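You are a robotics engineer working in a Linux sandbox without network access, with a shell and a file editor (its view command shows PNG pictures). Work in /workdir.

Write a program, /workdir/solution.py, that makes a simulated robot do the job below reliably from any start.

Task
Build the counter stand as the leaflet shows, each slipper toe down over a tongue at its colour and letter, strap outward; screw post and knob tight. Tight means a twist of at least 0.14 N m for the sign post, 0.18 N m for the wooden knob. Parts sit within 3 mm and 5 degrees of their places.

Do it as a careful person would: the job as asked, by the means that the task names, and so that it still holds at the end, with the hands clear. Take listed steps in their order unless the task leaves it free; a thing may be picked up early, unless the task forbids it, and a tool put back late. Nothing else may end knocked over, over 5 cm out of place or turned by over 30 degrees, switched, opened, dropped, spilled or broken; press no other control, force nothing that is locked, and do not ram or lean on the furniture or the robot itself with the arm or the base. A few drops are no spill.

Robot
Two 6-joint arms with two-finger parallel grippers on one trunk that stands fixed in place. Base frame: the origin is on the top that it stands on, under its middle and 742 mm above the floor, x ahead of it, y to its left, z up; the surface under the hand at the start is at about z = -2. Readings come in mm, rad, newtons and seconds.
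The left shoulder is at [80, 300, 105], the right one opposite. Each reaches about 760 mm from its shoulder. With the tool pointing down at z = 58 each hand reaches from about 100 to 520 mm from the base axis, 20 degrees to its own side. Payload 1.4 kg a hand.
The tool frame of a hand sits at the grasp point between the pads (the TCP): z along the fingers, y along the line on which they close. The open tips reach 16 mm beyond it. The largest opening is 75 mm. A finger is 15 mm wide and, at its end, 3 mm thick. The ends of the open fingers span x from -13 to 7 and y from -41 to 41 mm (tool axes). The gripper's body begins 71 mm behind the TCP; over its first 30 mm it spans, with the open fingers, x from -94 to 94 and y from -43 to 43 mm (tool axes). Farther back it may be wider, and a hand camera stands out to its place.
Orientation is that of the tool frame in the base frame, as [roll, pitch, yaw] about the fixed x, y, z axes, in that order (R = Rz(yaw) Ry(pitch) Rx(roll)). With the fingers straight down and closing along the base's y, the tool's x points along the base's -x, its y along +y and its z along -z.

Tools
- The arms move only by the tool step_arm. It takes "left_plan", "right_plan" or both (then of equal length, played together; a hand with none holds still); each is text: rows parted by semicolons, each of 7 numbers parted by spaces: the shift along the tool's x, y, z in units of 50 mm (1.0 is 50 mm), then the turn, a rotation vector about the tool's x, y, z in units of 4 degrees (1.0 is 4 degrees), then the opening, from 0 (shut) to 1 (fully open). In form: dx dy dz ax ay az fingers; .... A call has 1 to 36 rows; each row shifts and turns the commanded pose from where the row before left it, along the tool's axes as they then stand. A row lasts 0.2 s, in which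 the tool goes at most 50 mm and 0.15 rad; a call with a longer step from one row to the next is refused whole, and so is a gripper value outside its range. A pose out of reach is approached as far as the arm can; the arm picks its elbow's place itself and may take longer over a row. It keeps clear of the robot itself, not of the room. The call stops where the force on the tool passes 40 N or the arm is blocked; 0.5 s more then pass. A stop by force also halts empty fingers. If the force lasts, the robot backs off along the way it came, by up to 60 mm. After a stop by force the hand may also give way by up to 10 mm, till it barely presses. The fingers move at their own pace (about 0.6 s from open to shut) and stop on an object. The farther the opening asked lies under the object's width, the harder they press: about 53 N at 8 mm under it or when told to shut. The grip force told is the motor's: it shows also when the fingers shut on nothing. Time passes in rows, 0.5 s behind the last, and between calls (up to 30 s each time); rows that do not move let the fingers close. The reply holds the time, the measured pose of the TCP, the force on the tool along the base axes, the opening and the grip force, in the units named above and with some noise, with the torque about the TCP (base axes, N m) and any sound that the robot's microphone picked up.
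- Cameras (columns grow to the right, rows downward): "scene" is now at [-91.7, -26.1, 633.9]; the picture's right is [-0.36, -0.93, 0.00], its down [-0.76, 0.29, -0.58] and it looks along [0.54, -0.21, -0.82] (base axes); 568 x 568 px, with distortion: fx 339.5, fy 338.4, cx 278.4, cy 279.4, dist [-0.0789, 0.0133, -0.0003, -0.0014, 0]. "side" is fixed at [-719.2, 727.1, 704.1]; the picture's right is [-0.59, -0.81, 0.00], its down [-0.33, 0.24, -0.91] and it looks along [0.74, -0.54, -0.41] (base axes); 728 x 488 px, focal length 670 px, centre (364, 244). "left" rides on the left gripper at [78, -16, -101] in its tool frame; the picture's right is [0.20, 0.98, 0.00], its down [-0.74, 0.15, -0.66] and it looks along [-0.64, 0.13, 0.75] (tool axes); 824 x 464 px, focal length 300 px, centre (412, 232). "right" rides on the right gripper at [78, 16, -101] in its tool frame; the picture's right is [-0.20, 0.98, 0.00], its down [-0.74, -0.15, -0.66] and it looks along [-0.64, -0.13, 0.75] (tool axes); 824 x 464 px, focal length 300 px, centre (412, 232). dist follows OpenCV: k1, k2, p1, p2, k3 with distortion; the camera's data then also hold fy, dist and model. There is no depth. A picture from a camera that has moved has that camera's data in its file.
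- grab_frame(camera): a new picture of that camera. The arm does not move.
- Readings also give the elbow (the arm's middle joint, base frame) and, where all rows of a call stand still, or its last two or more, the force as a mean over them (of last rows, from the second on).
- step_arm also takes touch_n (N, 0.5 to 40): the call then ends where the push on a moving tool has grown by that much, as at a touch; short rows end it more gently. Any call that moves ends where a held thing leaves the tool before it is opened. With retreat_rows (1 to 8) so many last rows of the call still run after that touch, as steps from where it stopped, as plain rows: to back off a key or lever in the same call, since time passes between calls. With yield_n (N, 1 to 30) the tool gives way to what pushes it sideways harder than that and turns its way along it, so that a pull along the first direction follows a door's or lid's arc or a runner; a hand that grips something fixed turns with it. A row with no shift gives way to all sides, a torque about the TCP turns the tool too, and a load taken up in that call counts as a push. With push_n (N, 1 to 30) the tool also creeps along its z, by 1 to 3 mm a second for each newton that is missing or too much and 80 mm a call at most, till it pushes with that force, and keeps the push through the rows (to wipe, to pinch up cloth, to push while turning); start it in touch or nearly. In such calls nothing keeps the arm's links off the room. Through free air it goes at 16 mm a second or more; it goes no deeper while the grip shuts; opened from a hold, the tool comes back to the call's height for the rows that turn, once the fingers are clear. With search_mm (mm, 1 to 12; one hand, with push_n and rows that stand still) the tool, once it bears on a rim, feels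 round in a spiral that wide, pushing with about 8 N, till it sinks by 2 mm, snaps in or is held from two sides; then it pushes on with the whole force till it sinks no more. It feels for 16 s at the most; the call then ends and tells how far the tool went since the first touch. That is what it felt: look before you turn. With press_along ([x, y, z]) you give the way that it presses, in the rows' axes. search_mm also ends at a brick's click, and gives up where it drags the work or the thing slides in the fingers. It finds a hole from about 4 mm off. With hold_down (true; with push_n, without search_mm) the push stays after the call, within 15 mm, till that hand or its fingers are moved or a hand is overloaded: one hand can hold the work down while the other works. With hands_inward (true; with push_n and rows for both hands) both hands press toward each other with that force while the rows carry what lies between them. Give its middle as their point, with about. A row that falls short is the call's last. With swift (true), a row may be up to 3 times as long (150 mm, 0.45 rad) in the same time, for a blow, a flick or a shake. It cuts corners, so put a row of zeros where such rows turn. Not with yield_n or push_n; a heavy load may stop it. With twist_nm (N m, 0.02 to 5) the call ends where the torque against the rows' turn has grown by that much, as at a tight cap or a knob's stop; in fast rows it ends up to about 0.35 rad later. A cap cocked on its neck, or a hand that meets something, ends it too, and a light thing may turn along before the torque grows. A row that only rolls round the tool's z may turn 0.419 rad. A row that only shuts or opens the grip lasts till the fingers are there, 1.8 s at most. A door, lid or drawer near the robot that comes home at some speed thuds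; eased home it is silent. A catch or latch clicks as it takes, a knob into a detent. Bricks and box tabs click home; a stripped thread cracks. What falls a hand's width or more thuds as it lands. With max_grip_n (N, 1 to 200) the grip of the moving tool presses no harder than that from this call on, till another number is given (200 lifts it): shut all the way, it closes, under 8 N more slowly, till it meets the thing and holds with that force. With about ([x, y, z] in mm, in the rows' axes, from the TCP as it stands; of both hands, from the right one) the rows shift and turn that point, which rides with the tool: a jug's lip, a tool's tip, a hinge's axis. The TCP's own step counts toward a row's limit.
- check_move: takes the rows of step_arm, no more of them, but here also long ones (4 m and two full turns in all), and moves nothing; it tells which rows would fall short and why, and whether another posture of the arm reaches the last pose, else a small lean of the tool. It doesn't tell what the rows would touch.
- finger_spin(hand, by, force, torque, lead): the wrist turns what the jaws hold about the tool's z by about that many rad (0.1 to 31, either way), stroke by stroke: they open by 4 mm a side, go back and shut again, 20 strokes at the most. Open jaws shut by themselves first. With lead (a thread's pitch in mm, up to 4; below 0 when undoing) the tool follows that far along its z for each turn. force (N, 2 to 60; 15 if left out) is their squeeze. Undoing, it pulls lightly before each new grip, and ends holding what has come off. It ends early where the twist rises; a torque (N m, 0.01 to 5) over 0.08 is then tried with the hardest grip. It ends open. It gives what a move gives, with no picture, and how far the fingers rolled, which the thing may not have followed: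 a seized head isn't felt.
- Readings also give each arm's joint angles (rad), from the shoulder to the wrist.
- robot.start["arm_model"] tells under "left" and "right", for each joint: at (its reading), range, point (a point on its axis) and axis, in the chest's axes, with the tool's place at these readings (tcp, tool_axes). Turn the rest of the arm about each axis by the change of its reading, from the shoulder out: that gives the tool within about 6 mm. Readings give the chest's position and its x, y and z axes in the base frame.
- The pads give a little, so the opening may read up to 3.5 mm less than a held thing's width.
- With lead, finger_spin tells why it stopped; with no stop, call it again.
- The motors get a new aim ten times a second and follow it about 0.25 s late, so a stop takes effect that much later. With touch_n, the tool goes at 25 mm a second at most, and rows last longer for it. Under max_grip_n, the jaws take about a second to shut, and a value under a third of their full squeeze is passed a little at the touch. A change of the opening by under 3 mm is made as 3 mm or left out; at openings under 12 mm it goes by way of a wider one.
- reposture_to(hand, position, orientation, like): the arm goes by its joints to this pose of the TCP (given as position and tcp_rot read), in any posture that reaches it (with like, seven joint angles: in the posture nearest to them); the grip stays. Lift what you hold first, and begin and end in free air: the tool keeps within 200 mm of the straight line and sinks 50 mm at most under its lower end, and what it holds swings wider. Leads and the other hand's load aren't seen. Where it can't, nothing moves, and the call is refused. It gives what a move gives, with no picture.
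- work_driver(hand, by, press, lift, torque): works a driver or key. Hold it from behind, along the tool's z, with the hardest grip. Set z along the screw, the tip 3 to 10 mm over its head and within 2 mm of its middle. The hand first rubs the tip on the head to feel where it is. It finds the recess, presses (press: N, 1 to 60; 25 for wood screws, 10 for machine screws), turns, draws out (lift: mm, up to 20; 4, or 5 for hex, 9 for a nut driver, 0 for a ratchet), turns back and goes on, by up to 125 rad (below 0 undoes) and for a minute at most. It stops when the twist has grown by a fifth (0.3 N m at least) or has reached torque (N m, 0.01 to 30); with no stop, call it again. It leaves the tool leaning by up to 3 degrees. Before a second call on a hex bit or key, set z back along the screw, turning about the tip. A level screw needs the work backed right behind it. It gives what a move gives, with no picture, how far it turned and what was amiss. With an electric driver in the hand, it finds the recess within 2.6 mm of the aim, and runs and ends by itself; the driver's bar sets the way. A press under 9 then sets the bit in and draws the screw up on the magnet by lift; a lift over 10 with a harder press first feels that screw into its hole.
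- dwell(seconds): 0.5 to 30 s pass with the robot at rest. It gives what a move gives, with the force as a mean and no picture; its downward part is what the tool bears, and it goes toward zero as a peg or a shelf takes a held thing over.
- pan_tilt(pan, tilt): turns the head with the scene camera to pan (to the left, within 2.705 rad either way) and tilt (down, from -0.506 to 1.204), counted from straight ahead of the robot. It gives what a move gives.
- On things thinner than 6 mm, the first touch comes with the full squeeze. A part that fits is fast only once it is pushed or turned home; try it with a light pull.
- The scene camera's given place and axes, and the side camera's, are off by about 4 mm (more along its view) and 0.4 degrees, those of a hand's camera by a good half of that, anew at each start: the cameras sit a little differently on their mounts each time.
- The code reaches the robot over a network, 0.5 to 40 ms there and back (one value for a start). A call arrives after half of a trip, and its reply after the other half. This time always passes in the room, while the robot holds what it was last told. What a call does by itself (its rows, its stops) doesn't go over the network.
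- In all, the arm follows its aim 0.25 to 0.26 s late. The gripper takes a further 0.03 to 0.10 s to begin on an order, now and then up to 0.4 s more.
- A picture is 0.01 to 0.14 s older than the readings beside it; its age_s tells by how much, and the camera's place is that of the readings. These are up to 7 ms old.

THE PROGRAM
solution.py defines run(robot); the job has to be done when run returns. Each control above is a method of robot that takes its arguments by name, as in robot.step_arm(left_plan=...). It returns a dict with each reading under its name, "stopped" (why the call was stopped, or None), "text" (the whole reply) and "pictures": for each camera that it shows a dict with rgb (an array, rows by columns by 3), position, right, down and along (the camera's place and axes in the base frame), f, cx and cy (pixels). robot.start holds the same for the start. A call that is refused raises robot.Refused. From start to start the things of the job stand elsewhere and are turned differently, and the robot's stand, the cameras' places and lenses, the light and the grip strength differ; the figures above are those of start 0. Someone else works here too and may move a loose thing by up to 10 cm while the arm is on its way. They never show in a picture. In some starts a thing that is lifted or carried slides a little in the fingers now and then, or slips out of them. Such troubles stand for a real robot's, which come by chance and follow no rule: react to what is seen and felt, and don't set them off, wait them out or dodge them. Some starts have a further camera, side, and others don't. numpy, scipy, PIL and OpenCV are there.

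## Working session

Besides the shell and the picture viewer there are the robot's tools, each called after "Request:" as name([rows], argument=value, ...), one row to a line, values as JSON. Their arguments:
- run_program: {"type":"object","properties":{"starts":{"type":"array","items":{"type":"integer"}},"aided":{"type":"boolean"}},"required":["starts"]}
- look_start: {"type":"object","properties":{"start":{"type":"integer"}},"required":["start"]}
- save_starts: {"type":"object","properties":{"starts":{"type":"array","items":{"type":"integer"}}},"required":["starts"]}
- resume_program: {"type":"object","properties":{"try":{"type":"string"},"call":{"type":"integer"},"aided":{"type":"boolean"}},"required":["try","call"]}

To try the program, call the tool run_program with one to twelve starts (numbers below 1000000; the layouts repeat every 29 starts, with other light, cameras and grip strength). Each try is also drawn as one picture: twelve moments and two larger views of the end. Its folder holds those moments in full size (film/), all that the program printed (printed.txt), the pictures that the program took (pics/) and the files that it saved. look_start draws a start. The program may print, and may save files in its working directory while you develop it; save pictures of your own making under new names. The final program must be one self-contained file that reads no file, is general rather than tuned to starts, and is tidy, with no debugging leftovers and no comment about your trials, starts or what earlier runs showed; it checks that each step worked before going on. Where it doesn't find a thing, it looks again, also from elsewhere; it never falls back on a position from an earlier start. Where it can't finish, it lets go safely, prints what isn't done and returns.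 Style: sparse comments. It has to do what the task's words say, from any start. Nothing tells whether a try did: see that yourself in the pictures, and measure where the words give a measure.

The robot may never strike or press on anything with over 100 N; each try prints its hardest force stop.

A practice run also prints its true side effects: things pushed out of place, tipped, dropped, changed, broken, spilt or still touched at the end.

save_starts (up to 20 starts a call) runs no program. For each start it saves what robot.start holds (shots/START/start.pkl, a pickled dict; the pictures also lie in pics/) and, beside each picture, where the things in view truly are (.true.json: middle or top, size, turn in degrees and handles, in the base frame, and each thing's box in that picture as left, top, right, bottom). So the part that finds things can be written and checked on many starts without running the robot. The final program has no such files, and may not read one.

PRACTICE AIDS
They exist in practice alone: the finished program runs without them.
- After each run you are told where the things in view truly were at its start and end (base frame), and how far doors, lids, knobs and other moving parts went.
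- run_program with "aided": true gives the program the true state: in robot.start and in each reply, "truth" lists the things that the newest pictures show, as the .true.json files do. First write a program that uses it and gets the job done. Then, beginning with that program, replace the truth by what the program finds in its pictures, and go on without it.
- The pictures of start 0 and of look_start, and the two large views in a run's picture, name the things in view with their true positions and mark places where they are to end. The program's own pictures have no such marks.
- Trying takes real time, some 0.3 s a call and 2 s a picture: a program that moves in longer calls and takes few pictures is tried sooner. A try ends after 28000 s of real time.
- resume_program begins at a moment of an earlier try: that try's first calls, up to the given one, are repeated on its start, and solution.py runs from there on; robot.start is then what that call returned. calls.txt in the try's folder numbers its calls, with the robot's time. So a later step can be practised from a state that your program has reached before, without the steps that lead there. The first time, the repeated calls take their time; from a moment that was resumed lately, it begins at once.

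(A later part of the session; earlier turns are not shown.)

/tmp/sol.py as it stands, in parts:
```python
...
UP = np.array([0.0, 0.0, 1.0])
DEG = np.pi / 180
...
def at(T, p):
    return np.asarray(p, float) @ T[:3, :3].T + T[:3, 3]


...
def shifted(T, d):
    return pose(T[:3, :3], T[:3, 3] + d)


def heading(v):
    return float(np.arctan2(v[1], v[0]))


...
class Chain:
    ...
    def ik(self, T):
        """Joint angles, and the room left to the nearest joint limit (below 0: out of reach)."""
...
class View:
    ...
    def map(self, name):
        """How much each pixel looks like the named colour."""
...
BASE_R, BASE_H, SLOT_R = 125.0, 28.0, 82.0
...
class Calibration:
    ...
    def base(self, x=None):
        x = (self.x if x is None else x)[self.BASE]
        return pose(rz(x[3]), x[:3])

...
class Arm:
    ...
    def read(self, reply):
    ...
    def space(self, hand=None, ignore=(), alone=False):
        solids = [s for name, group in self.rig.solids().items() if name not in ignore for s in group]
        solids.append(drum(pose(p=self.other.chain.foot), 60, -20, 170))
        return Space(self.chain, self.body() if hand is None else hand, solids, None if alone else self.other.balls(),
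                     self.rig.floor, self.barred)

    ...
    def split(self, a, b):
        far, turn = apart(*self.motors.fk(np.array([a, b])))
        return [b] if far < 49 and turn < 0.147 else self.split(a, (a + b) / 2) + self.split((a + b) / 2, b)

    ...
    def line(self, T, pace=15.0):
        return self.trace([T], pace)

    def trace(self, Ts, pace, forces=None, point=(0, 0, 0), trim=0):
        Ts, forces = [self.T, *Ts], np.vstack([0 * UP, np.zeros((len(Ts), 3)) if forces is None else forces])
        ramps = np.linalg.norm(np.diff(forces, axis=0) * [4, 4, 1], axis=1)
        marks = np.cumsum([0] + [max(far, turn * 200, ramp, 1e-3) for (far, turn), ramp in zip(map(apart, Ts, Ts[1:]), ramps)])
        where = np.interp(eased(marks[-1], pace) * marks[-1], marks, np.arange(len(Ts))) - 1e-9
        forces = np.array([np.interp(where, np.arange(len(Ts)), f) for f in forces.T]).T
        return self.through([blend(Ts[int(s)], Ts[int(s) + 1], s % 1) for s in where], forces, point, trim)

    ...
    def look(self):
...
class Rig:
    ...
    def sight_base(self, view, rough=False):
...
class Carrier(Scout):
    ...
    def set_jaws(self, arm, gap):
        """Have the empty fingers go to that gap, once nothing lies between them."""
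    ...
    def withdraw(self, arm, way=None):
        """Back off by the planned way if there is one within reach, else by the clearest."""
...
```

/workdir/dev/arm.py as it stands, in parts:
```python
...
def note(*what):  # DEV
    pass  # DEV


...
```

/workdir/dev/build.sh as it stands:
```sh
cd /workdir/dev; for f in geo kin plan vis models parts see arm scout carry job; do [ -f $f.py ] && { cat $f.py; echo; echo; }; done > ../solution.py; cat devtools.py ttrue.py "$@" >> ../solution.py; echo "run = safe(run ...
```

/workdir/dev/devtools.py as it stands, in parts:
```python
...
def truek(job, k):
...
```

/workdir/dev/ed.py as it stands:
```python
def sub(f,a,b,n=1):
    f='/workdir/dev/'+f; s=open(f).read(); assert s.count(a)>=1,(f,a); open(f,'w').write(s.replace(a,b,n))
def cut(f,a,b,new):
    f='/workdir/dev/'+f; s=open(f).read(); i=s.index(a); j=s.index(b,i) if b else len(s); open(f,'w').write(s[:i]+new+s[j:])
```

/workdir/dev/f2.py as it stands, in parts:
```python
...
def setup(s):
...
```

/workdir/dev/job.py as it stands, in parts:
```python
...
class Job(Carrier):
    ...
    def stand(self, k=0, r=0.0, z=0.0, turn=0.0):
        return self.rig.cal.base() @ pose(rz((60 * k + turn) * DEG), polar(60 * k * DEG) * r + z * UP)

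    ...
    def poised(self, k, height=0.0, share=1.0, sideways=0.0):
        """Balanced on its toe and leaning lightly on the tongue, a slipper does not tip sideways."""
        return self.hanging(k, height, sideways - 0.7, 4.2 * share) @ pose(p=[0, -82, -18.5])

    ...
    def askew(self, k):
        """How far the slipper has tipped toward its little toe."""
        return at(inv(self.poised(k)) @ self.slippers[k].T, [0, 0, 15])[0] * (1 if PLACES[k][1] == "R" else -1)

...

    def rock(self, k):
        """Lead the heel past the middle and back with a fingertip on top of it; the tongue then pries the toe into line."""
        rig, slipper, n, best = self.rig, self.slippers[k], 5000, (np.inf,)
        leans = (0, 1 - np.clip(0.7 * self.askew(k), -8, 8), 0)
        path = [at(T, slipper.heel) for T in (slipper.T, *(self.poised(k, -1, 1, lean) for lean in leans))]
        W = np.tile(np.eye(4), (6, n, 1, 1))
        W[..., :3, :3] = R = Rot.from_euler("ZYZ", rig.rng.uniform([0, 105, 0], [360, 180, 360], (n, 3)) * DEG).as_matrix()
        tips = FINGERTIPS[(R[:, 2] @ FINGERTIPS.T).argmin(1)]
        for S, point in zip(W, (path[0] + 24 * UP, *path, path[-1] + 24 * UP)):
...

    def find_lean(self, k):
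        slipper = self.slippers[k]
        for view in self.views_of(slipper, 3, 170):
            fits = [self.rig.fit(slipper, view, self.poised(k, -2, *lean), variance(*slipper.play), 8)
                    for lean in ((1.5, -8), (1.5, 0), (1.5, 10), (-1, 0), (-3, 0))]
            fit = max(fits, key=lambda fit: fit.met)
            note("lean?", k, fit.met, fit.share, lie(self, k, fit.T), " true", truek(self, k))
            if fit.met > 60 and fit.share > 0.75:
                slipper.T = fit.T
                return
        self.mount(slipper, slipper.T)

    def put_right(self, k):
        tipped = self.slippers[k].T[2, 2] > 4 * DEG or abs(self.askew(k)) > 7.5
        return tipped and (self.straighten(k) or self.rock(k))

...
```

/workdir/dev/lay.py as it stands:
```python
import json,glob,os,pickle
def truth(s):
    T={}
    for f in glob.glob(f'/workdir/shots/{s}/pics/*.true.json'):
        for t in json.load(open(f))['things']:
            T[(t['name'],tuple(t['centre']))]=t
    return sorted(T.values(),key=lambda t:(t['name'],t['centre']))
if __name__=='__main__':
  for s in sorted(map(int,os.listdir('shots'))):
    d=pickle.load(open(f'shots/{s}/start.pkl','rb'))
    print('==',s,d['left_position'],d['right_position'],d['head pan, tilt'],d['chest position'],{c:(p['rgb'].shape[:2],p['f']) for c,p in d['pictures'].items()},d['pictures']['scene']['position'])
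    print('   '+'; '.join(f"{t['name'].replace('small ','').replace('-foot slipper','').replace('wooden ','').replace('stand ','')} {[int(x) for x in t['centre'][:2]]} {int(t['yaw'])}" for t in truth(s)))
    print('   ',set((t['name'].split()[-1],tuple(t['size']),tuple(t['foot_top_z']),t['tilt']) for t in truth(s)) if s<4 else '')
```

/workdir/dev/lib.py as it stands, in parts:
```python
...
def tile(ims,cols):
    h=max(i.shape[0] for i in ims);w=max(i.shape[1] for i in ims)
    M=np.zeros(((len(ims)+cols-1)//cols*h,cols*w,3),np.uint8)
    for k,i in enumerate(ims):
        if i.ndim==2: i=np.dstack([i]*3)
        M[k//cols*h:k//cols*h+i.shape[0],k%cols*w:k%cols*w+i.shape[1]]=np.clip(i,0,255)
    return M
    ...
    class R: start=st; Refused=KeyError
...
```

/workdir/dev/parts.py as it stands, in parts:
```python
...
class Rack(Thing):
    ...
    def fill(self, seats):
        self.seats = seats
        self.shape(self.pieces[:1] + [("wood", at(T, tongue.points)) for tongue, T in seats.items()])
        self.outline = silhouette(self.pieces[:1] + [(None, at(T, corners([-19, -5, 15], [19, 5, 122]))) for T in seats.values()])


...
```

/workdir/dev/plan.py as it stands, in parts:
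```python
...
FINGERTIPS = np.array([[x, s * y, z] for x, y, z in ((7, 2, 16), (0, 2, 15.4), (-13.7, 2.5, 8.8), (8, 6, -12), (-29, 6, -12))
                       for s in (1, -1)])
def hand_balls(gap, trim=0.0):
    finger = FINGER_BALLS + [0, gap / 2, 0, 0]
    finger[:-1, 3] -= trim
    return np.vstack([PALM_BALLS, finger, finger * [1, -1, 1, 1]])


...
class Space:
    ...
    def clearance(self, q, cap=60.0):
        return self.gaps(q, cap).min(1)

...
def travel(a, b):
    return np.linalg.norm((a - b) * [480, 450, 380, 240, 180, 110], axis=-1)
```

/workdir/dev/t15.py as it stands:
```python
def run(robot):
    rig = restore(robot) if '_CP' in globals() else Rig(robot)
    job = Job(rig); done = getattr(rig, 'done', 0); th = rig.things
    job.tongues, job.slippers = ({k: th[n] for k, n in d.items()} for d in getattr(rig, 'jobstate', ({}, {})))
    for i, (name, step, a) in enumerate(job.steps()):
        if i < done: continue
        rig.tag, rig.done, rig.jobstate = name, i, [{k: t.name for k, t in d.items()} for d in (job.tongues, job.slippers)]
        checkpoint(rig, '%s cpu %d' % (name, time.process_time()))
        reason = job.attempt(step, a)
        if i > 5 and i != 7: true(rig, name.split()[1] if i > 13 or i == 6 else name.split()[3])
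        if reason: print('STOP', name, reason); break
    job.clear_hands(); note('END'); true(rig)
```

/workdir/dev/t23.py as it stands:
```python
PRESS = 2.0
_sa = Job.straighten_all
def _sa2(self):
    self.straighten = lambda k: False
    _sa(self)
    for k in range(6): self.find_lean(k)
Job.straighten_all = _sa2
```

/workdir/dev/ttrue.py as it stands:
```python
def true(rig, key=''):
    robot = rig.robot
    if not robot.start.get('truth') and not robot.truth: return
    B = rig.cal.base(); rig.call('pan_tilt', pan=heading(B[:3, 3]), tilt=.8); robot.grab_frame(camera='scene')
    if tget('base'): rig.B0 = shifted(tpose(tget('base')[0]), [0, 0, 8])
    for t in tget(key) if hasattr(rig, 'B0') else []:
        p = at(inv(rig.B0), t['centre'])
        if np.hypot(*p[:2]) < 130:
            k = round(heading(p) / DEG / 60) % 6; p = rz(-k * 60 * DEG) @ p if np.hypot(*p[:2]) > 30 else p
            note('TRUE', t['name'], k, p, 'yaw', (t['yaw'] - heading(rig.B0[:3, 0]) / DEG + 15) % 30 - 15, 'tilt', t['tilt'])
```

```bash
cd /workdir/dev; grep -E "lean\?|RETAKE|REST|ROCK|pressed|  led|  left|TROUBLE|TRUE" ../runs/048_start181/log.txt | cut -c1-150
```

```text
2123.0 lean? 0 113.91 0.81 mid -3.5 10.2 toe 2.6 -0.4 up 0.8 lean -4.6 7.5 yaw 1.2  true -3.6 8.8 t98 | 0.3 2.6 t3
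2125.5 lean? 1 132.19 0.86 mid -11.8 9.5 toe 3.7 -0.5 up -0.1 lean -10.9 7.1 yaw -0.7  true -11.2 8.5 t97 | -2.1 2.6 t4
2132.8 lean? 2 135.09 0.95 mid 15.4 8.0 toe -4.9 -1.3 up -2.7 lean 15.6 6.1 yaw -4.6  true 11.8 8.5 t95 | 3.0 3.4 t5
2150.7 lean? 3 57.57 0.40 mid 13.0 8.0 toe -4.8 -1.4 up 0.2 lean 13.9 6.1 yaw -5.2  true 12.6 8.9 t95 | 3.7 3.1 t5
2165.5 lean? 3 115.67 0.93 mid 12.8 9.6 toe -5.0 -0.7 up -0.0 lean 14.0 6.7 yaw -5.5  true 12.6 8.9 t95 | 3.7 3.1 t5
2172.7 lean? 4 72.72 0.94 mid -11.4 2.3 toe 4.3 1.7 up -0.2 lean -11.0 0.4 yaw -0.1  true -10.2 2.7 t90 | -1.0 2.3 t2
2179.7 lean? 5 87.68 0.91 mid 12.5 8.7 toe -5.7 -0.2 up -0.9 lean 14.3 5.7 yaw -5.7  true 11.8 8.7 t95 | 2.6 2.6 t5
2179.7 ROCK 3 right 0.13 [0.70 0.15 -0.70] [7.0 2.0 16.0] -7.00
2197.0   pressed [0.4 2.1 -2.6]
2200.8   led [-0.3 3.7 -7.1] -13.2 5.8 t95 | -5.3 2.0 t6
2203.1   led [-0.2 3.0 -6.7] -3.1 6.0 t94 | -0.2 1.6 t2
2205.7   left 12.6 8.9 t95 | 3.7 3.1 t5
2205.7 ROCK 4 right -0.03 [0.55 0.14 -0.82] [7.0 -2.0 16.0] 8.26
2216.2   pressed [1.2 1.4 -1.8]
2219.5   led [3.1 2.5 -6.7] 13.1 9.3 t96 | 4.0 3.3 t5
2222.1   led [0.1 2.0 -5.9] 1.8 7.8 t94 | -0.1 2.7 t3
2224.7   left -10.2 10.3 t96 | -1.4 3.2 t4
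2224.7 ROCK 5 right -0.03 [0.57 0.05 -0.82] [7.0 -2.0 16.0] -7.00
2231.8   pressed [2.9 0.3 -3.5]
2235.5   led [1.5 4.8 -1.6] -14.2 6.7 t96 | -6.8 1.8 t8
2237.9   led [3.4 0.4 -5.9] -7.0 7.1 t96 | -2.4 2.6 t3
2240.5   left -4.8 7.5 t96 | -1.0 2.4 t3
2245.3 lean? 0 143.07 0.92 mid -3.8 10.5 toe 2.7 -0.7 up 0.4 lean -4.8 7.9 yaw 0.6  true -3.6 8.8 t98 | 0.3 2.6 t3
2248.1 lean? 2 148.29 0.90 mid 12.8 7.8 toe -5.6 -1.4 up 0.2 lean 14.3 5.9 yaw -5.4  true 11.8 8.5 t95 | 3.0 3.4 t5
2256.0 lean? 3 86.12 0.86 mid 14.3 10.3 toe -3.5 0.3 up -0.5 lean 12.9 7.1 yaw -0.5  true 12.6 8.9 t95 | 3.7 3.1 t5
2263.2 lean? 4 57.81 0.92 mid -10.6 9.1 toe 4.9 1.3 up -0.3 lean -10.8 5.6 yaw -0.8  true -10.2 10.3 t96 | -1.4 3.2 t4
2275.9 lean? 4 152.18 0.93 mid -10.4 10.3 toe 4.0 2.0 up -0.5 lean -10.7 5.7 yaw 1.9  true -10.2 10.3 t96 | -1.4 3.2 t4
2279.1 lean? 5 82.54 0.78 mid -4.1 8.3 toe -3.8 0.1 up 0.2 lean 0.6 5.8 yaw -3.9  true -4.8 7.5 t96 | -1.0 2.4 t3
2279.1 ROCK 3 right 0.14 [0.71 0.16 -0.69] [7.0 2.0 16.0] -7.00
2293.3   pressed [-0.4 1.9 -2.3]
2296.8   led [-1.2 2.5 -6.9] -13.2 5.8 t95 | -4.3 2.1 t6
2299.2   led [0.2 2.5 -5.4] -3.1 6.0 t95 | -0.3 2.6 t3
2301.7   left 12.6 8.9 t95 | 3.7 3.1 t5
2301.7 ROCK 4 right -0.02 [0.57 0.11 -0.81] [7.0 2.0 16.0] 7.89
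2309.2   pressed [1.6 2.4 -1.8]
2312.5   led [1.7 -0.3 -5.6] 13.8 7.5 t95 | 3.4 2.0 t5
2314.9   led [2.8 2.1 -6.2] 1.4 8.7 t95 | -0.1 2.7 t3
2317.5   left -10.2 10.3 t96 | -1.4 3.2 t4
2324.6 lean? 2 159.80 0.95 mid 15.0 7.8 toe -5.1 -1.6 up -2.2 lean 15.6 6.0 yaw -5.3  true 11.8 8.5 t95 | 3.0 3.4 t5
2332.3 lean? 3 147.39 0.93 mid 12.7 8.3 toe -3.8 -0.9 up -0.0 lean 13.4 5.8 yaw -7.4  true 12.6 8.9 t95 | 3.7 3.1 t5
2338.5 lean? 4 79.93 0.56 mid -11.4 9.8 toe 4.0 1.1 up 0.1 lean -10.6 6.4 yaw -1.7  true -10.2 10.3 t96 | -1.4 3.2 t4
2343.5 lean? 4 96.59 0.81 mid -11.3 9.7 toe 4.2 1.0 up 0.1 lean -11.3 6.0 yaw 1.2  true -10.2 10.3 t96 | -1.4 3.2 t4
2347.4 lean? 5 131.31 0.93 mid -2.6 7.6 toe -3.1 -0.3 up -0.9 lean 1.7 5.6 yaw -6.0  true -2.6 7.9 t96 | -1.0 2.4 t3
2347.4 ROCK 3 right 0.17 [0.74 0.14 -0.66] [7.0 2.0 16.0] -7.00
2358.7   pressed [-2.2 2.8 -2.4]
2362.4   led [-0.7 2.9 -6.2] -13.4 7.8 t97 | -4.4 3.1 t6
2364.8   led [0.4 2.6 -6.4] -3.4 8.0 t96 | -0.4 3.6 t3
2367.4   left -1.4 8.2 t96 | 0.6 3.7 t3
2367.4 ROCK 4 right -0.04 [0.50 0.26 -0.82] [0.0 -2.0 15.4] 8.40
2379.2   pressed [-0.2 2.1 -1.2]
2382.5   led [1.6 1.8 -4.8] 14.4 8.8 t96 | 4.0 3.3 t5
2385.1   led [2.5 3.2 -6.4] 1.4 8.7 t96 | -0.1 2.7 t3
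2387.7   left 1.0 9.6 t96 | -0.1 2.7 t3
2392.0 lean? 0 112.95 0.76 mid -3.9 9.0 toe 2.5 -1.6 up 0.3 lean -4.8 7.5 yaw 1.0  true -3.6 8.8 t98 | 0.3 2.6 t3
2394.6 lean? 1 150.44 0.98 mid -11.4 9.0 toe 4.1 -1.0 up 0.0 lean -11.0 7.2 yaw -0.1  true -11.2 8.5 t98 | -2.1 2.6 t4
2398.1 lean? 2 120.36 0.92 mid 13.3 7.9 toe -5.5 -1.3 up -0.1 lean 14.7 5.9 yaw -5.4  true 11.8 8.5 t95 | 3.0 3.4 t5
2404.6 lean? 3 132.94 0.82 mid -0.9 8.1 toe -2.3 0.5 up -1.9 lean 1.3 5.4 yaw -1.4  true -1.5 9.2 t96 | 0.6 3.7 t3
2412.4 lean? 4 118.28 0.84 mid 0.2 9.0 toe 4.8 0.1 up -0.7 lean -3.6 6.2 yaw 1.6  true 1.0 9.6 t96 | -0.1 2.7 t3
2415.3 lean? 5 131.54 0.93 mid -1.7 7.8 toe -2.9 -0.8 up -0.8 lean 1.7 6.1 yaw -3.4  true -2.6 7.9 t96 | -1.0 2.4 t3
2423.2 TRUE stand base 4 [0.0 -0.0 -8.0] yaw 0.00 tilt 0
2423.2 TRUE small orange right-foot slipper 4 [94.9 -1.0 78.0] yaw -1.00 tilt 96
2423.2 TRUE small orange left-foot slipper 5 [93.2 -2.6 78.0] yaw -5.00 tilt 96
2423.2 TRUE small purple right-foot slipper 0 [94.1 3.6 78.0] yaw 0.00 tilt 98
2423.2 TRUE small purple left-foot slipper 1 [93.8 -11.2 77.0] yaw -1.00 tilt 98
2423.2 TRUE small teal right-foot slipper 2 [93.8 -11.8 76.0] yaw 6.00 tilt 95
2423.2 TRUE small teal left-foot slipper 3 [94.5 -1.5 78.0] yaw -5.00 tilt 96
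2423.2 TRUE wooden tongue 0 [84.6 -0.3 39.0] yaw 0.00 tilt 3
2423.2 TRUE wooden tongue 2 [85.4 -3.0 40.0] yaw 0.00 tilt 5
2423.2 TRUE wooden tongue 1 [84.6 -2.1 39.0] yaw 0.00 tilt 4
2423.2 TRUE wooden tongue 3 [85.7 0.6 39.0] yaw 0.00 tilt 3
2423.2 TRUE wooden tongue 5 [84.4 -1.0 39.0] yaw 0.00 tilt 3
2423.2 TRUE wooden tongue 4 [84.7 0.1 39.0] yaw 0.00 tilt 3
2423.2 TRUE stand sign 3 [-1.0 0.1 215.0] yaw -1.00 tilt 0
2423.2 TRUE sign post 4 [0.0 -0.0 125.0] yaw 3.00 tilt 0
2423.2 TRUE wooden knob 4 [0.0 -0.0 254.0] yaw -1.00 tilt 0
```

```bash
cd /workdir/dev; cat > f11.py <<'E'
from f2 import *
import time
def plan(job,k,T,n=12000,lo=100,rise=14,cl=8):
    rig,slipper=job.rig,job.slippers[k]; slipper.T=T; s=1 if slipper.foot=='R' else -1
    path=[at(S,slipper.heel) for S in (T,job.poised(k,-1,0.5,-1.5*np.sign(job.askew(k))),job.poised(k,-1,1.6,-1.5*np.sign(job.askew(k))))]
    W=np.tile(np.eye(4),(5,n,1,1))
    W[..., :3, :3] = R = Rot.from_euler("ZYZ", rig.rng.uniform([0, lo, 0], [360, 180, 360], (n, 3)) * DEG).as_matrix()
    tips = FINGERTIPS[(R[:, 2] @ FINGERTIPS.T).argmin(1)]
    for S, point in zip(W, (path[0] + rise * UP, *path, path[-1] + rise * UP)):
        S[:, :3, 3] = point - np.einsum("nij,nj->ni", R, tips)
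    out=''
    for arm in rig.arms:
        q, room = arm.chain.ik(W)
        i = np.flatnonzero((room.min(0) > 0.03) & (tips[:, 2] > 0))
        if len(i):
            clear = arm.space(hand_balls(0, 14), [slipper.name], True).clearance(q[:, i].reshape(-1, 6), 25).reshape(5, -1).min(0)
            out+=' %s%d/%d c%d'%(arm.name[0],(clear>cl).sum(),len(i),clear.max())
    return out
for s in map(int,sys.argv[1:]):
    rig,job,nt,val=setup(s); th=rig.things; rack=th['rack']
    for k in range(6):
        o=list(rack.seats)[0]; rack.fill({t:T for t,T in rack.seats.items() if t is not o}); o.T=job.stand(k,SLOT_R,-22,90); job.slippers[k].T=job.poised(k,-2,1.6)
    th['post'].T=job.stand(); th['sign'].T=job.stand(z=190); th['knob'].T=job.stand(z=240); out=[]
    for k in sorted(range(6),key=lambda k:-job.stand(k,80)[0,3])[:2]:
        r='%d(%d)'%(k,heading(job.stand(k)[:3,0])/DEG); T0=job.slippers[k].T
        for lean in (11,-9): r+=plan(job,k,job.poised(k,-1,1.6,lean))+' |'
        job.slippers[k].T=T0; out.append(r.ljust(66))
    print(s,rig.cal.base()[:2,3].round(),*out,flush=True)
E
(timeout 560 python3 f11.py 1 5 7 9 10 > /tmp/a.txt 2>&1 &) ; timeout 560 python3 f11.py 15 20 21 24 27 > /tmp/b.txt 2>&1; sleep 8; cat /tmp/a.txt /tmp/b.txt
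```

```text
1 [402. 194.] 0(11) l29/1636 c23 r5/341 c12 | l82/1718 c25 r0/266 c1 |           5(-48) l35/1699 c25 r347/728 c25 | l80/1730 c25 r459/763 c25 |    
5 [519. 129.] 0(-4) l0/762 c2 r0/208 c5 | l2/874 c9 r0/147 c-1 |                 1(55) l349/1300 c25 r0/103 c-18 | l238/1114 c25 r0/85 c-20 |      
7 [ 538. -187.] 1(-23) r0/812 c3 | r8/946 c14 |                                    2(36) l0/72 c0 r0/868 c-4 | l11/190 c17 r0/838 c7 |               
9 [400. 150.] 0(-6) l13/1479 c15 r64/589 c25 | l32/1594 c25 r24/508 c25 |        1(53) l497/1847 c25 r0/404 c-15 | l408/1753 c25 r0/356 c-13 |     
10 [ 551. -207.] 0(7) r0/704 c-5 | r0/759 c-7 |                                     5(-52) r82/963 c25 | r184/1018 c25 |                              
15 [522. 144.] 3(-1) l1/773 c8 r0/70 c-6 | l0/836 c2 r0/144 c4 |                  4(58) l240/1135 c25 r0/33 c-19 | l368/1244 c25 r0/48 c-25 |       
20 [ 279. -208.] 0(-16) l11/484 c24 r96/1798 c25 | l44/591 c24 r56/1961 c25 |       1(44) l683/1167 c25 r36/1995 c25 | l540/1023 c25 r53/1877 c25 |   
21 [418. 173.] 0(-6) l6/1460 c15 r43/448 c25 | l14/1567 c18 r7/363 c21 |          1(53) l447/1864 c25 r0/263 c-19 | l360/1727 c25 r0/222 c-16 |     
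24 [393. 236.] 2(28) l15/1621 c19 r0/115 c-14 | l61/1760 c22 r0/78 c-13 |         1(-31) l0/1733 c2 r42/373 c25 | l6/1701 c14 r132/442 c25 |        
27 [287. 230.] 0(4) l15/1834 c18 r67/561 c25 | l33/1925 c20 r32/482 c25 |         5(-55) l80/1936 c25 r718/1065 c25 | l124/1916 c25 r861/1104 c25 | 
```

```bash
cd /workdir/dev; cat > s7.py <<'E'
import re,glob,numpy as np,cv2
rows=[]
for d in sorted(glob.glob('/workdir/runs/04[3456]_*')):
    A=open(d+'/log.txt').read()
    if 'setting the slippers straight' not in A: continue
    a,b=A.split('setting the slippers straight',1)
    for k in range(6):
        r=re.findall(r'REST %d mid (\S+) (\S+) toe (\S+) (\S+) up (\S+) lean (\S+) (\S+)'%k,a)
        f=[x for x in re.findall(r'lean\? %d (\S+) (\S+) mid (\S+) (\S+) toe (\S+) (\S+) up (\S+) lean (\S+) (\S+)'%k,b) if float(x[1])>.7]
        if r and f: rows.append([k]+list(map(float,r[-1]+f[0][2:])))
R=np.array(rows); print(R.shape)
fin=R[:,8]
print(np.histogram(fin,np.arange(-16,19,2)))
def show(name,x,edges):
    for lo,hi in zip(edges,edges[1:]):
        m=fin[(x>=lo)&(x<hi)]
        if len(m): print(name,lo,hi,'n',len(m),'<-9: %.2f'%(m<-9).mean(),'ok %.2f'%((m>=-9)&(m<=8)).mean(),'8..11 %.2f'%((m>8)&(m<=11)).mean(),'>11 %.2f'%(m>11).mean())
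show('lean',R[:,6],[-9,-3,-2,-1.3,-.7,0,.7,1.5,9]); show('mid',R[:,1],[-15,-4,-2.5,-1.5,-.5,.5,2,15]); show('toe',R[:,3],[-9,-2,-1,0,1,2,9]); show('radlean',R[:,7],[-5,2,4,5,6,7,12]); show('radtoe',R[:,4],[-5,0,1,2,3,8])
E
python3 s7.py
```

```text
(264, 15)
(array([ 2, 12,  9, 11,  9, 18, 17, 35, 43, 24,  8, 12, 10, 14, 33,  7,  0]), array([-16, -14, -12, -10,  -8,  -6,  -4,  -2,   0,   2,   4,   6,   8,
        10,  12,  14,  16,  18]))
lean -9 -3 n 8 <-9: 0.75 ok 0.12 8..11 0.00 >11 0.12
lean -3 -2 n 9 <-9: 0.56 ok 0.44 8..11 0.00 >11 0.00
lean -2 -1.3 n 29 <-9: 0.21 ok 0.79 8..11 0.00 >11 0.00
lean -1.3 -0.7 n 74 <-9: 0.08 ok 0.81 8..11 0.03 >11 0.08
lean -0.7 0 n 91 <-9: 0.05 ok 0.67 8..11 0.09 >11 0.19
lean 0 0.7 n 39 <-9: 0.05 ok 0.41 8..11 0.18 >11 0.36
lean 0.7 1.5 n 12 <-9: 0.00 ok 0.42 8..11 0.00 >11 0.58
lean 1.5 9 n 2 <-9: 0.00 ok 0.00 8..11 0.00 >11 1.00
mid -15 -4 n 6 <-9: 0.67 ok 0.17 8..11 0.00 >11 0.17
mid -4 -2.5 n 14 <-9: 0.29 ok 0.57 8..11 0.00 >11 0.14
mid -2.5 -1.5 n 34 <-9: 0.09 ok 0.65 8..11 0.03 >11 0.24
mid -1.5 -0.5 n 84 <-9: 0.05 ok 0.76 8..11 0.06 >11 0.13
mid -0.5 0.5 n 86 <-9: 0.09 ok 0.65 8..11 0.09 >11 0.16
mid 0.5 2 n 33 <-9: 0.18 ok 0.55 8..11 0.06 >11 0.21
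mid 2 15 n 7 <-9: 0.14 ok 0.14 8..11 0.14 >11 0.57
toe -9 -2 n 10 <-9: 0.10 ok 0.50 8..11 0.00 >11 0.40
toe -2 -1 n 24 <-9: 0.00 ok 0.58 8..11 0.04 >11 0.38
toe -1 0 n 54 <-9: 0.07 ok 0.54 8..11 0.07 >11 0.31
toe 0 1 n 95 <-9: 0.06 ok 0.75 8..11 0.09 >11 0.09
toe 1 2 n 59 <-9: 0.19 ok 0.66 8..11 0.03 >11 0.12
toe 2 9 n 22 <-9: 0.36 ok 0.55 8..11 0.05 >11 0.05
radlean -5 2 n 1 <-9: 1.00 ok 0.00 8..11 0.00 >11 0.00
radlean 2 4 n 29 <-9: 0.28 ok 0.45 8..11 0.14 >11 0.14
radlean 4 5 n 32 <-9: 0.06 ok 0.75 8..11 0.03 >11 0.16
radlean 5 6 n 146 <-9: 0.10 ok 0.64 8..11 0.07 >11 0.18
radlean 6 7 n 54 <-9: 0.07 ok 0.70 8..11 0.02 >11 0.20
radlean 7 12 n 2 <-9: 0.00 ok 0.50 8..11 0.50 >11 0.00
radtoe -5 0 n 10 <-9: 0.20 ok 0.30 8..11 0.10 >11 0.40
radtoe 0 1 n 40 <-9: 0.03 ok 0.68 8..11 0.07 >11 0.23
radtoe 1 2 n 120 <-9: 0.12 ok 0.66 8..11 0.05 >11 0.17
radtoe 2 3 n 80 <-9: 0.09 ok 0.68 8..11 0.07 >11 0.16
radtoe 3 8 n 14 <-9: 0.36 ok 0.50 8..11 0.07 >11 0.07
```

```bash
cd /workdir/dev; cat > e.py <<'E'
from ed import *
cut('job.py','    def rock(self, k):','    def find_lean(self, k):','''    def steer(self, k):
        """Lead the heel over the toe with a fingertip on top of it, clear of the tongue and then against it."""
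        rig, slipper, n, best = self.rig, self.slippers[k], 15000, (np.inf,)
        across, toe = self.stand(k)[:3, 1], [0, 80, 10]
        crept = 0.65 * ((at(slipper.T, toe) - at(self.poised(k), toe)) @ across) * across
        start = at(slipper.T, slipper.heel)
        free, end = (at(self.poised(k, -1, share), slipper.heel) + crept for share in (0.4, 1.6))
        path = np.array([start, start, (start - end) / 2 + free, free, end, end]) + np.outer([16, -3, -3, -3, -3, 16], UP)
        R = Rot.from_euler("ZYZ", rig.rng.uniform([0, 100, 0], [360, 180, 360], (n, 3)) * DEG).as_matrix()
        tips, W = FINGERTIPS[(R[:, 2] @ FINGERTIPS.T).argmin(1)], np.tile(np.eye(4), (len(path), n, 1, 1))
        W[..., :3, :3], W[..., :3, 3] = R, path[:, None] - np.einsum("nij,nj->ni", R, tips)
        for arm in rig.arms:
            (q, room), space = arm.chain.ik(W), arm.space(hand_balls(0, 14), [slipper.name], True)
            clear = np.where((room.min(0) > 0.03) & (tips[:, 2] > 0), 25.0, 0)
            for postures in q:
                if clear.max() > 8:
                    clear[clear > 8] = np.minimum(clear[clear > 8], space.clearance(postures[clear > 8], 25))
            for i in np.flatnonzero(clear > 8):
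                best = min(best, (25 / (clear[i] - 5) + 0.2 / (room[:, i].min() + 0.03) + 2 * R[i, 2, 2], i, arm))
        if np.isinf(best[0]):
            return False
        _, i, arm = best
        note("ROCK", k, arm.name, best[0], R[i, :, 2], tips[i], crept @ across)
        self.set_jaws(arm, 0)
        with suppress(Blocked):
            self.travel(arm, arm.chain.ik(W[0, i])[0])
            rig.sight_base(arm.look())
            arm.trace(W[:-1, i], 3, np.outer([0, 1, 1, 1, 1], -PRESS * UP), tips[i])
            rig.robot.grab_frame(camera="scene")  # DEV
            note("  led", self.stand(k)[:3, :3].T @ (at(arm.T, tips[i]) - end), truek(self, k))
            arm.line(W[-1, i], 3)
            rig.robot.grab_frame(camera="scene")  # DEV
            note("  left", truek(self, k))
            slipper.T = shifted(self.poised(k), crept)
            self.withdraw(arm)
            return True

''')
sub('job.py','sideways - 0.7, 4.2','sideways - 1.4, 4.2')
sub('job.py','or abs(self.askew(k)) > 7.5','or not -6.5 < self.askew(k) < 9.5')
E
python3 e.py; cat > t23.py <<'E'
PRESS = 0.5
_sa = Job.straighten_all
def _sa2(self):
    self.straighten = lambda k: False
    _sa(self)
Job.straighten_all = _sa2
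E
sh build.sh cp.py t15.py t23.py
```

```text
(no output)
```

Request:
resume_program(try="046_start181", call=1078, aided=true)

```text
start 181: the program ran to its end; ended at 2180 s after 26 calls; force stops 0; side effects: none; picture: runs/049_start181/film.png
truly, at the start (base frame, mm): stand base middle [538.0, -187.0, 14.0], turned -83.0 degrees; small orange right-foot slipper middle [389.0, -574.0, 18.0], turned 16.0 degrees; small orange left-foot slipper middle [455.0, 202.0, 18.0], turned 180.0 degrees; small purple right-foot slipper middle [188.0, 226.0, 18.0], turned -26.0 degrees; small purple left-foot slipper middle [548.0, -430.0, 18.0], turned 175.0 degrees; small teal right-foot slipper middle [173.0, -592.0, 18.0], turned -161.0 degrees; small teal left-foot slipper middle [350.0, 182.0, 18.0], turned -161.0 degrees; wooden tongue middle [209.0, 25.0, 60.0], turned -84.0 degrees; wooden tongue middle [243.0, 28.0, 60.0], turned -84.0 degrees; wooden tongue middle [283.0, 33.0, 60.0], turned -84.0 degrees; wooden tongue middle [328.0, 38.0, 60.0], turned -84.0 degrees; wooden tongue middle [368.0, 42.0, 60.0], turned -84.0 degrees; wooden tongue middle [402.0, 46.0, 60.0], turned -84.0 degrees; stand sign middle [219.0, -414.0, 19.0], turned 75.0 degrees; sign post middle [411.0, -403.0, 133.0], turned -74.0 degrees; wooden knob middle [136.0, -214.0, 8.0], turned -134.0 degrees
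truly, at the end (base frame, mm): stand base middle [539.0, -187.0, 14.0], turned -83.0 degrees; small orange right-foot slipper middle [454.0, -162.0, 101.0], turned 64.0 degrees; small orange left-foot slipper middle [471.0, -253.0, 98.0], turned 121.0 degrees; small purple right-foot slipper middle [554.0, -280.0, 100.0], turned -173.0 degrees; small purple left-foot slipper middle [621.0, -234.0, 99.0], turned -114.0 degrees; small teal right-foot slipper middle [621.0, -140.0, 98.0], turned -49.0 degrees; small teal left-foot slipper middle [515.0, -95.0, 98.0], turned 0.0 degrees; wooden tongue middle [549.0, -271.0, 61.0], turned -173.0 degrees; wooden tongue middle [525.0, -103.0, 62.0], turned -173.0 degrees; wooden tongue middle [473.0, -240.0, 62.0], turned -53.0 degrees; wooden tongue middle [461.0, -155.0, 61.0], turned -114.0 degrees; stand sign middle [539.0, -186.0, 237.0], turned -84.0 degrees; sign post middle [539.0, -187.0, 147.0], turned -20.0 degrees; wooden knob middle [539.0, -187.0, 276.0], turned 65.0 degrees; tongue rack middle [301.0, 34.0, 5.0], turned -84.0 degrees; peg block middle [411.0, -403.0, 7.0], turned -74.0 degrees
CRASH    _sa(self)
    ~~~^^^^^^
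  File "solution.py", line 2576, in straighten_all
    moved = [k for k in range(6) if self.put_right(k)]
                                    ~~~~~~~~~~~~~~^^^
  File "solution.py", line 2565, in put_right
    return tipped and (self.straighten(k) or self.rock(k))
                                             ^^^^^^^^^
AttributeError: 'Job' object has no attribute 'rock'
```

```bash
cd /workdir/dev; grep -E "lean\?|RETAKE|REST|ROCK|pressed|  led|  left|TROUBLE|TRUE.*tongue|Error" ../runs/049_start181/log.txt | cut -c1-150 | tail -n +8
```

```text
AttributeError: 'Job' object has no attribute 'rock'
```

```bash
cd /workdir/dev; sed -i 's/self\.rock(k)/self.steer(k)/' job.py; sh build.sh cp.py t15.py t23.py
```

```text
(no output)
```

Request:
resume_program(try="046_start181", call=1078, aided=true)

```text
start 181: the program ran to its end; ended at 2505 s after 178 calls; force stops 0; side effects: none; picture: runs/050_start181/film.png
truly, at the start (base frame, mm): stand base middle [538.0, -187.0, 14.0], turned -83.0 degrees; small orange right-foot slipper middle [389.0, -574.0, 18.0], turned 16.0 degrees; small orange left-foot slipper middle [455.0, 202.0, 18.0], turned 180.0 degrees; small purple right-foot slipper middle [188.0, 226.0, 18.0], turned -26.0 degrees; small purple left-foot slipper middle [548.0, -430.0, 18.0], turned 175.0 degrees; small teal right-foot slipper middle [173.0, -592.0, 18.0], turned -161.0 degrees; small teal left-foot slipper middle [350.0, 182.0, 18.0], turned -161.0 degrees; wooden tongue middle [209.0, 25.0, 60.0], turned -84.0 degrees; wooden tongue middle [243.0, 28.0, 60.0], turned -84.0 degrees; wooden tongue middle [283.0, 33.0, 60.0], turned -84.0 degrees; wooden tongue middle [328.0, 38.0, 60.0], turned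 -84.0 degrees; wooden tongue middle [368.0, 42.0, 60.0], turned -84.0 degrees; wooden tongue middle [402.0, 46.0, 60.0], turned -84.0 degrees; stand sign middle [219.0, -414.0, 19.0], turned 75.0 degrees; sign post middle [411.0, -403.0, 133.0], turned -74.0 degrees; wooden knob middle [136.0, -214.0, 8.0], turned -134.0 degrees
truly, at the end (base frame, mm): stand base middle [539.0, -187.0, 14.0], turned -83.0 degrees; small orange right-foot slipper middle [452.0, -148.0, 100.0], turned 67.0 degrees; small orange left-foot slipper middle [475.0, -251.0, 99.0], turned 121.0 degrees; small purple right-foot slipper middle [554.0, -280.0, 100.0], turned -173.0 degrees; small purple left-foot slipper middle [621.0, -235.0, 99.0], turned -114.0 degrees; small teal right-foot slipper middle [621.0, -140.0, 98.0], turned -48.0 degrees; small teal left-foot slipper middle [531.0, -93.0, 100.0], turned 1.0 degrees; wooden tongue middle [549.0, -271.0, 61.0], turned -173.0 degrees; wooden tongue middle [609.0, -138.0, 62.0], turned -53.0 degrees; wooden tongue middle [531.0, -102.0, 62.0], turned -173.0 degrees; wooden tongue middle [475.0, -239.0, 62.0], turned -53.0 degrees; wooden tongue middle [461.0, -154.0, 61.0], turned -113.0 degrees; stand sign middle [539.0, -186.0, 237.0], turned -84.0 degrees; sign post middle [539.0, -187.0, 147.0], turned -20.0 degrees; wooden knob middle [539.0, -187.0, 276.0], turned 65.0 degrees
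```

```bash
cd /workdir/dev; grep -E "lean\?|RETAKE|REST|ROCK|pressed|  led|  left|TROUBLE|TRUE.*tongue|Error" ../runs/050_start181/log.txt | cut -c1-150 | tail -n +8
```

```text
2179.7 ROCK 1 right 2.19 [0.38 0.91 -0.18] [7.0 -2.0 16.0] 2.19
2195.7   led [-0.2 0.5 -5.3] -11.2 8.5 t98
2198.4   left -11.2 8.5 t98
2200.8 ROCK 3 right 0.07 [0.62 0.16 -0.77] [7.0 2.0 16.0] -3.04
2224.2   led [-0.4 -0.4 -3.2] -3.5 9.0 t97 | -2.4 3.3 t5
2226.7   left 12.6 8.9 t95 | 3.7 3.1 t5
2229.1 ROCK 4 right -0.06 [0.49 0.17 -0.85] [7.0 -2.0 16.0] -2.48
2243.3   led [-0.3 0.6 -1.4] 1.5 10.9 t96 | 0.8 3.1 t3
2245.9   left 1.9 10.0 t96 | 0.8 3.1 t3
2248.2 ROCK 5 right -0.05 [0.54 0.14 -0.83] [7.0 2.0 16.0] -3.24
2263.4   led [-0.1 -0.8 -3.9] 12.0 5.1 t93 | 3.2 1.8 t5
2266.0   left 12.0 5.1 t93 | 3.2 1.8 t5
2275.5 lean? 0 103.67 0.64 mid -3.6 8.9 toe 0.8 -2.0 up -0.4 lean -3.6 7.6 yaw 1.8  true -3.6 8.8 t98 | 0.3 2.6 t3
2279.2 lean? 0 163.12 0.93 mid -3.6 10.2 toe 2.8 -0.8 up 1.0 lean -4.7 7.8 yaw 0.5  true -3.6 8.8 t98 | 0.3 2.6 t3
2281.8 lean? 1 121.07 0.81 mid -11.8 8.8 toe 4.0 -1.8 up 2.3 lean -11.2 7.6 yaw -0.1  true -11.2 8.5 t98 | -1.2 2.2 t4
2284.3 lean? 2 146.66 0.93 mid 11.8 7.9 toe -6.6 -1.1 up -0.7 lean 14.3 5.8 yaw -5.5  true 11.8 8.5 t95
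2292.4 lean? 3 149.18 0.95 mid 12.3 9.0 toe -5.2 -1.2 up -0.3 lean 14.4 6.4 yaw -8.1  true 12.6 8.9 t95 | 3.7 3.1 t5
2306.4 lean? 4 129.42 0.91 mid 1.0 9.8 toe 4.3 0.7 up -0.2 lean -1.9 6.5 yaw -1.9  true 1.9 10.0 t96 | 0.8 3.1 t3
2311.1 lean? 5 92.98 0.90 mid 12.9 6.3 toe -5.6 -1.0 up -0.6 lean 14.5 4.5 yaw -6.3  true 12.0 5.1 t93 | 3.2 1.8 t5
2311.1 ROCK 1 right 2.22 [0.39 0.88 -0.28] [7.0 -2.0 16.0] 2.37
2323.2   led [1.4 -0.0 -4.5] -12.1 8.9 t98
2326.0   left -12.1 8.9 t98
2328.3 ROCK 3 right 0.09 [0.66 0.11 -0.74] [7.0 2.0 16.0] -3.06
2344.2   led [-0.1 0.2 -7.5] 12.7 7.9 t95 | 3.7 3.1 t5
2347.2   left 12.7 7.9 t95 | 3.7 3.1 t5
2349.5 ROCK 5 right -0.05 [0.50 0.09 -0.86] [7.0 2.0 16.0] -3.26
2361.9   led [0.7 0.6 -4.7] 11.0 8.1 t95 | 2.6 2.6 t5
2364.7   left 11.0 8.1 t95 | 2.6 2.6 t5
2373.3 lean? 0 51.42 0.33 mid -4.0 9.4 toe 1.9 -0.8 up -0.7 lean -4.3 7.2 yaw 0.4  true -3.6 8.8 t98 | 0.3 2.6 t3
2380.0 lean? 0 130.70 0.95 mid -3.9 10.2 toe 3.1 -0.6 up 0.3 lean -4.7 7.7 yaw -1.2  true -3.6 8.8 t98 | 0.3 2.6 t3
2387.7 lean? 1 139.70 0.84 mid -12.2 9.4 toe 3.9 -1.4 up 0.9 lean -11.4 7.7 yaw -0.4  true -11.2 8.5 t98 | -2.1 2.6 t4
2397.3 lean? 2 149.51 0.90 mid 13.7 7.3 toe -5.1 -1.9 up -0.0 lean 14.4 6.0 yaw -4.4  true 11.8 8.5 t95 | 3.0 3.4 t5
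2402.0 lean? 3 82.63 0.67 mid 13.8 8.6 toe -5.1 -1.4 up 1.1 lean 15.3 6.2 yaw -7.5  true 12.6 8.9 t95 | 3.7 3.1 t5
2416.8 lean? 3 116.68 0.96 mid 12.6 9.0 toe -5.1 -0.9 up -0.3 lean 14.3 6.3 yaw -6.8  true 12.6 8.9 t95 | 3.7 3.1 t5
2431.4 lean? 4 118.77 0.82 mid 2.5 9.5 toe 4.2 0.5 up -0.9 lean -1.0 6.4 yaw -0.9  true 1.9 10.0 t96 | -0.1 2.7 t3
2441.5 lean? 5 88.30 0.89 mid 12.7 8.9 toe -5.5 -0.5 up -0.4 lean 14.0 6.2 yaw -4.2  true 11.0 8.1 t95 | 2.6 2.6 t5
2441.5 ROCK 1 right 2.22 [0.36 0.92 -0.19] [7.0 -2.0 16.0] 2.31
2453.7   led [-2.9 0.4 -4.1] -6.9 11.1 t99
2456.5   left -13.5 8.4 t98
2458.8 ROCK 3 right 0.11 [0.66 0.12 -0.74] [7.0 2.0 16.0] -2.99
2474.6   led [-1.5 1.3 -4.0] -6.6 9.6 t98 | -3.5 4.2 t6
2477.2   left -5.5 8.7 t97 | -3.4 3.2 t5
2479.6 ROCK 5 right -0.06 [0.54 0.05 -0.84] [7.0 -2.0 16.0] -3.22
2494.7   led [0.0 0.2 -3.4] 12.6 4.3 t93 | 3.0 0.4 t5
2497.3   left 12.6 4.3 t93 | 3.0 0.4 t5
2505.3 TRUE wooden tongue 0 [84.6 -0.3 39.0] yaw 0.00 tilt 3
2505.3 TRUE wooden tongue 2 [85.4 -3.0 40.0] yaw 0.00 tilt 5
2505.3 TRUE wooden tongue 3 [85.3 -2.4 40.0] yaw 0.00 tilt 4
2505.3 TRUE wooden tongue 5 [82.4 3.0 40.0] yaw 0.00 tilt 5
2505.3 TRUE wooden tongue 4 [84.7 0.1 39.0] yaw 0.00 tilt 3
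```

```bash
cd /workdir/dev; cat > e.py <<'E'
from ed import *
cut('job.py','    def steer(self, k):','    def find_lean(self, k):','''    def fingertip(self, thing, path):
        """The arm, its poses and the corner of its shut fingers best suited to follow a path over the top of the thing."""
        n, options = 15000, []
        R = Rot.from_euler("ZYZ", self.rig.rng.uniform([0, 100, 0], [360, 180, 360], (n, 3)) * DEG).as_matrix()
        tips, W = FINGERTIPS[(R[:, 2] @ FINGERTIPS.T).argmin(1)], np.tile(np.eye(4), (len(path), n, 1, 1))
        W[..., :3, :3], W[..., :3, 3] = R, path[:, None] - np.einsum("nij,nj->ni", R, tips)
        for arm in self.rig.arms:
            (q, room), space = arm.chain.ik(W), arm.space(hand_balls(0, 14), [thing.name], True)
            clear = np.where((room.min(0) > 0.03) & (tips[:, 2] > 0), 25.0, 0)
            for postures in q:
                if clear.max() > 8:
                    clear[clear > 8] = np.minimum(clear[clear > 8], space.clearance(postures[clear > 8], 25))
            options += [(25 / (clear[i] - 5) + 0.2 / (room[:, i].min() + 0.03) + 2 * R[i, 2, 2], arm, W[:, i], tips[i])
                        for i in np.flatnonzero(clear > 8)]
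        return min(options, key=lambda option: option[0], default=())[1:]

    def steer(self, k):
        """Lead the heel past the middle with a fingertip on top of it, so that the tongue pries the toe back, and return."""
        slipper, across, toe = self.slippers[k], self.stand(k)[:3, 1], [0, 80, 10]
        crept = 0.45 * ((at(slipper.T, toe) - at(self.poised(k), toe)) @ across) * across
        start, end = at(slipper.T, slipper.heel), at(self.poised(k, -1, 1.5), slipper.heel) + crept
        for share in (1, 0.5, 0):
            past = at(self.poised(k, -1, 1, -8 * share * np.sign(self.askew(k))), slipper.heel) + (1 - share) * crept
            choice = self.fingertip(slipper, np.array([start + 16 * UP, start, past, end, end + 16 * UP]))
            if choice:
                break
        else:
            return False
        arm, W, tip = choice
        note("ROCK", k, arm.name, share, W[0, :3, 2], tip, crept @ across)
        self.set_jaws(arm, 0)
        with suppress(Blocked):
            self.travel(arm, arm.chain.ik(W[0])[0])
            self.rig.sight_base(arm.look())
            arm.trace(W[[0, 1, 1]], 4, np.outer([0, 0, -2], UP), tip)
            arm.trace(W[1:3], 5, np.outer([-2, -2], UP), tip)
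            arm.trace([arm.T, shifted(W[3], (past - at(arm.T, tip)) * [0.7, 0.7, 0])], 5, np.outer([-2, -2], UP), tip)
            self.rig.robot.grab_frame(camera="scene")  # DEV
            note("  led", self.stand(k)[:3, :3].T @ (at(arm.T, tip) - end), truek(self, k))
            arm.line(shifted(arm.T, 20 * UP), 4)
            self.rig.robot.grab_frame(camera="scene")  # DEV
            note("  left", truek(self, k))
            slipper.T = shifted(self.poised(k), crept)
            self.withdraw(arm)
            return True

''')
E
python3 e.py; sh build.sh cp.py t15.py t23.py
```

```text
(no output)
```

Request:
resume_program(try="046_start181", call=1078, aided=true)

```text
start 181: the program ran to its end; ended at 2428 s after 168 calls; force stops 0; side effects: none; picture: runs/051_start181/film.png
truly, at the start (base frame, mm): stand base middle [538.0, -187.0, 14.0], turned -83.0 degrees; small orange right-foot slipper middle [389.0, -574.0, 18.0], turned 16.0 degrees; small orange left-foot slipper middle [455.0, 202.0, 18.0], turned 180.0 degrees; small purple right-foot slipper middle [188.0, 226.0, 18.0], turned -26.0 degrees; small purple left-foot slipper middle [548.0, -430.0, 18.0], turned 175.0 degrees; small teal right-foot slipper middle [173.0, -592.0, 18.0], turned -161.0 degrees; small teal left-foot slipper middle [350.0, 182.0, 18.0], turned -161.0 degrees; wooden tongue middle [209.0, 25.0, 60.0], turned -84.0 degrees; wooden tongue middle [243.0, 28.0, 60.0], turned -84.0 degrees; wooden tongue middle [283.0, 33.0, 60.0], turned -84.0 degrees; wooden tongue middle [328.0, 38.0, 60.0], turned -84.0 degrees; wooden tongue middle [368.0, 42.0, 60.0], turned -84.0 degrees; wooden tongue middle [402.0, 46.0, 60.0], turned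 -84.0 degrees; stand sign middle [219.0, -414.0, 19.0], turned 75.0 degrees; sign post middle [411.0, -403.0, 133.0], turned -74.0 degrees; wooden knob middle [136.0, -214.0, 8.0], turned -134.0 degrees
truly, at the end (base frame, mm): stand base middle [539.0, -187.0, 14.0], turned -83.0 degrees; small orange right-foot slipper middle [451.0, -150.0, 100.0], turned 67.0 degrees; small orange left-foot slipper middle [462.0, -242.0, 100.0], turned 125.0 degrees; small purple right-foot slipper middle [555.0, -280.0, 100.0], turned -173.0 degrees; small purple left-foot slipper middle [622.0, -233.0, 99.0], turned -114.0 degrees; small teal right-foot slipper middle [621.0, -140.0, 98.0], turned -47.0 degrees; small teal left-foot slipper middle [529.0, -93.0, 100.0], turned 5.0 degrees; wooden tongue middle [549.0, -271.0, 61.0], turned -173.0 degrees; wooden tongue middle [529.0, -102.0, 61.0], turned -173.0 degrees; wooden tongue middle [471.0, -237.0, 61.0], turned -53.0 degrees; wooden tongue middle [461.0, -153.0, 61.0], turned -113.0 degrees; stand sign middle [539.0, -186.0, 237.0], turned -84.0 degrees; sign post middle [539.0, -187.0, 147.0], turned -20.0 degrees; wooden knob middle [539.0, -187.0, 276.0], turned 66.0 degrees
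```

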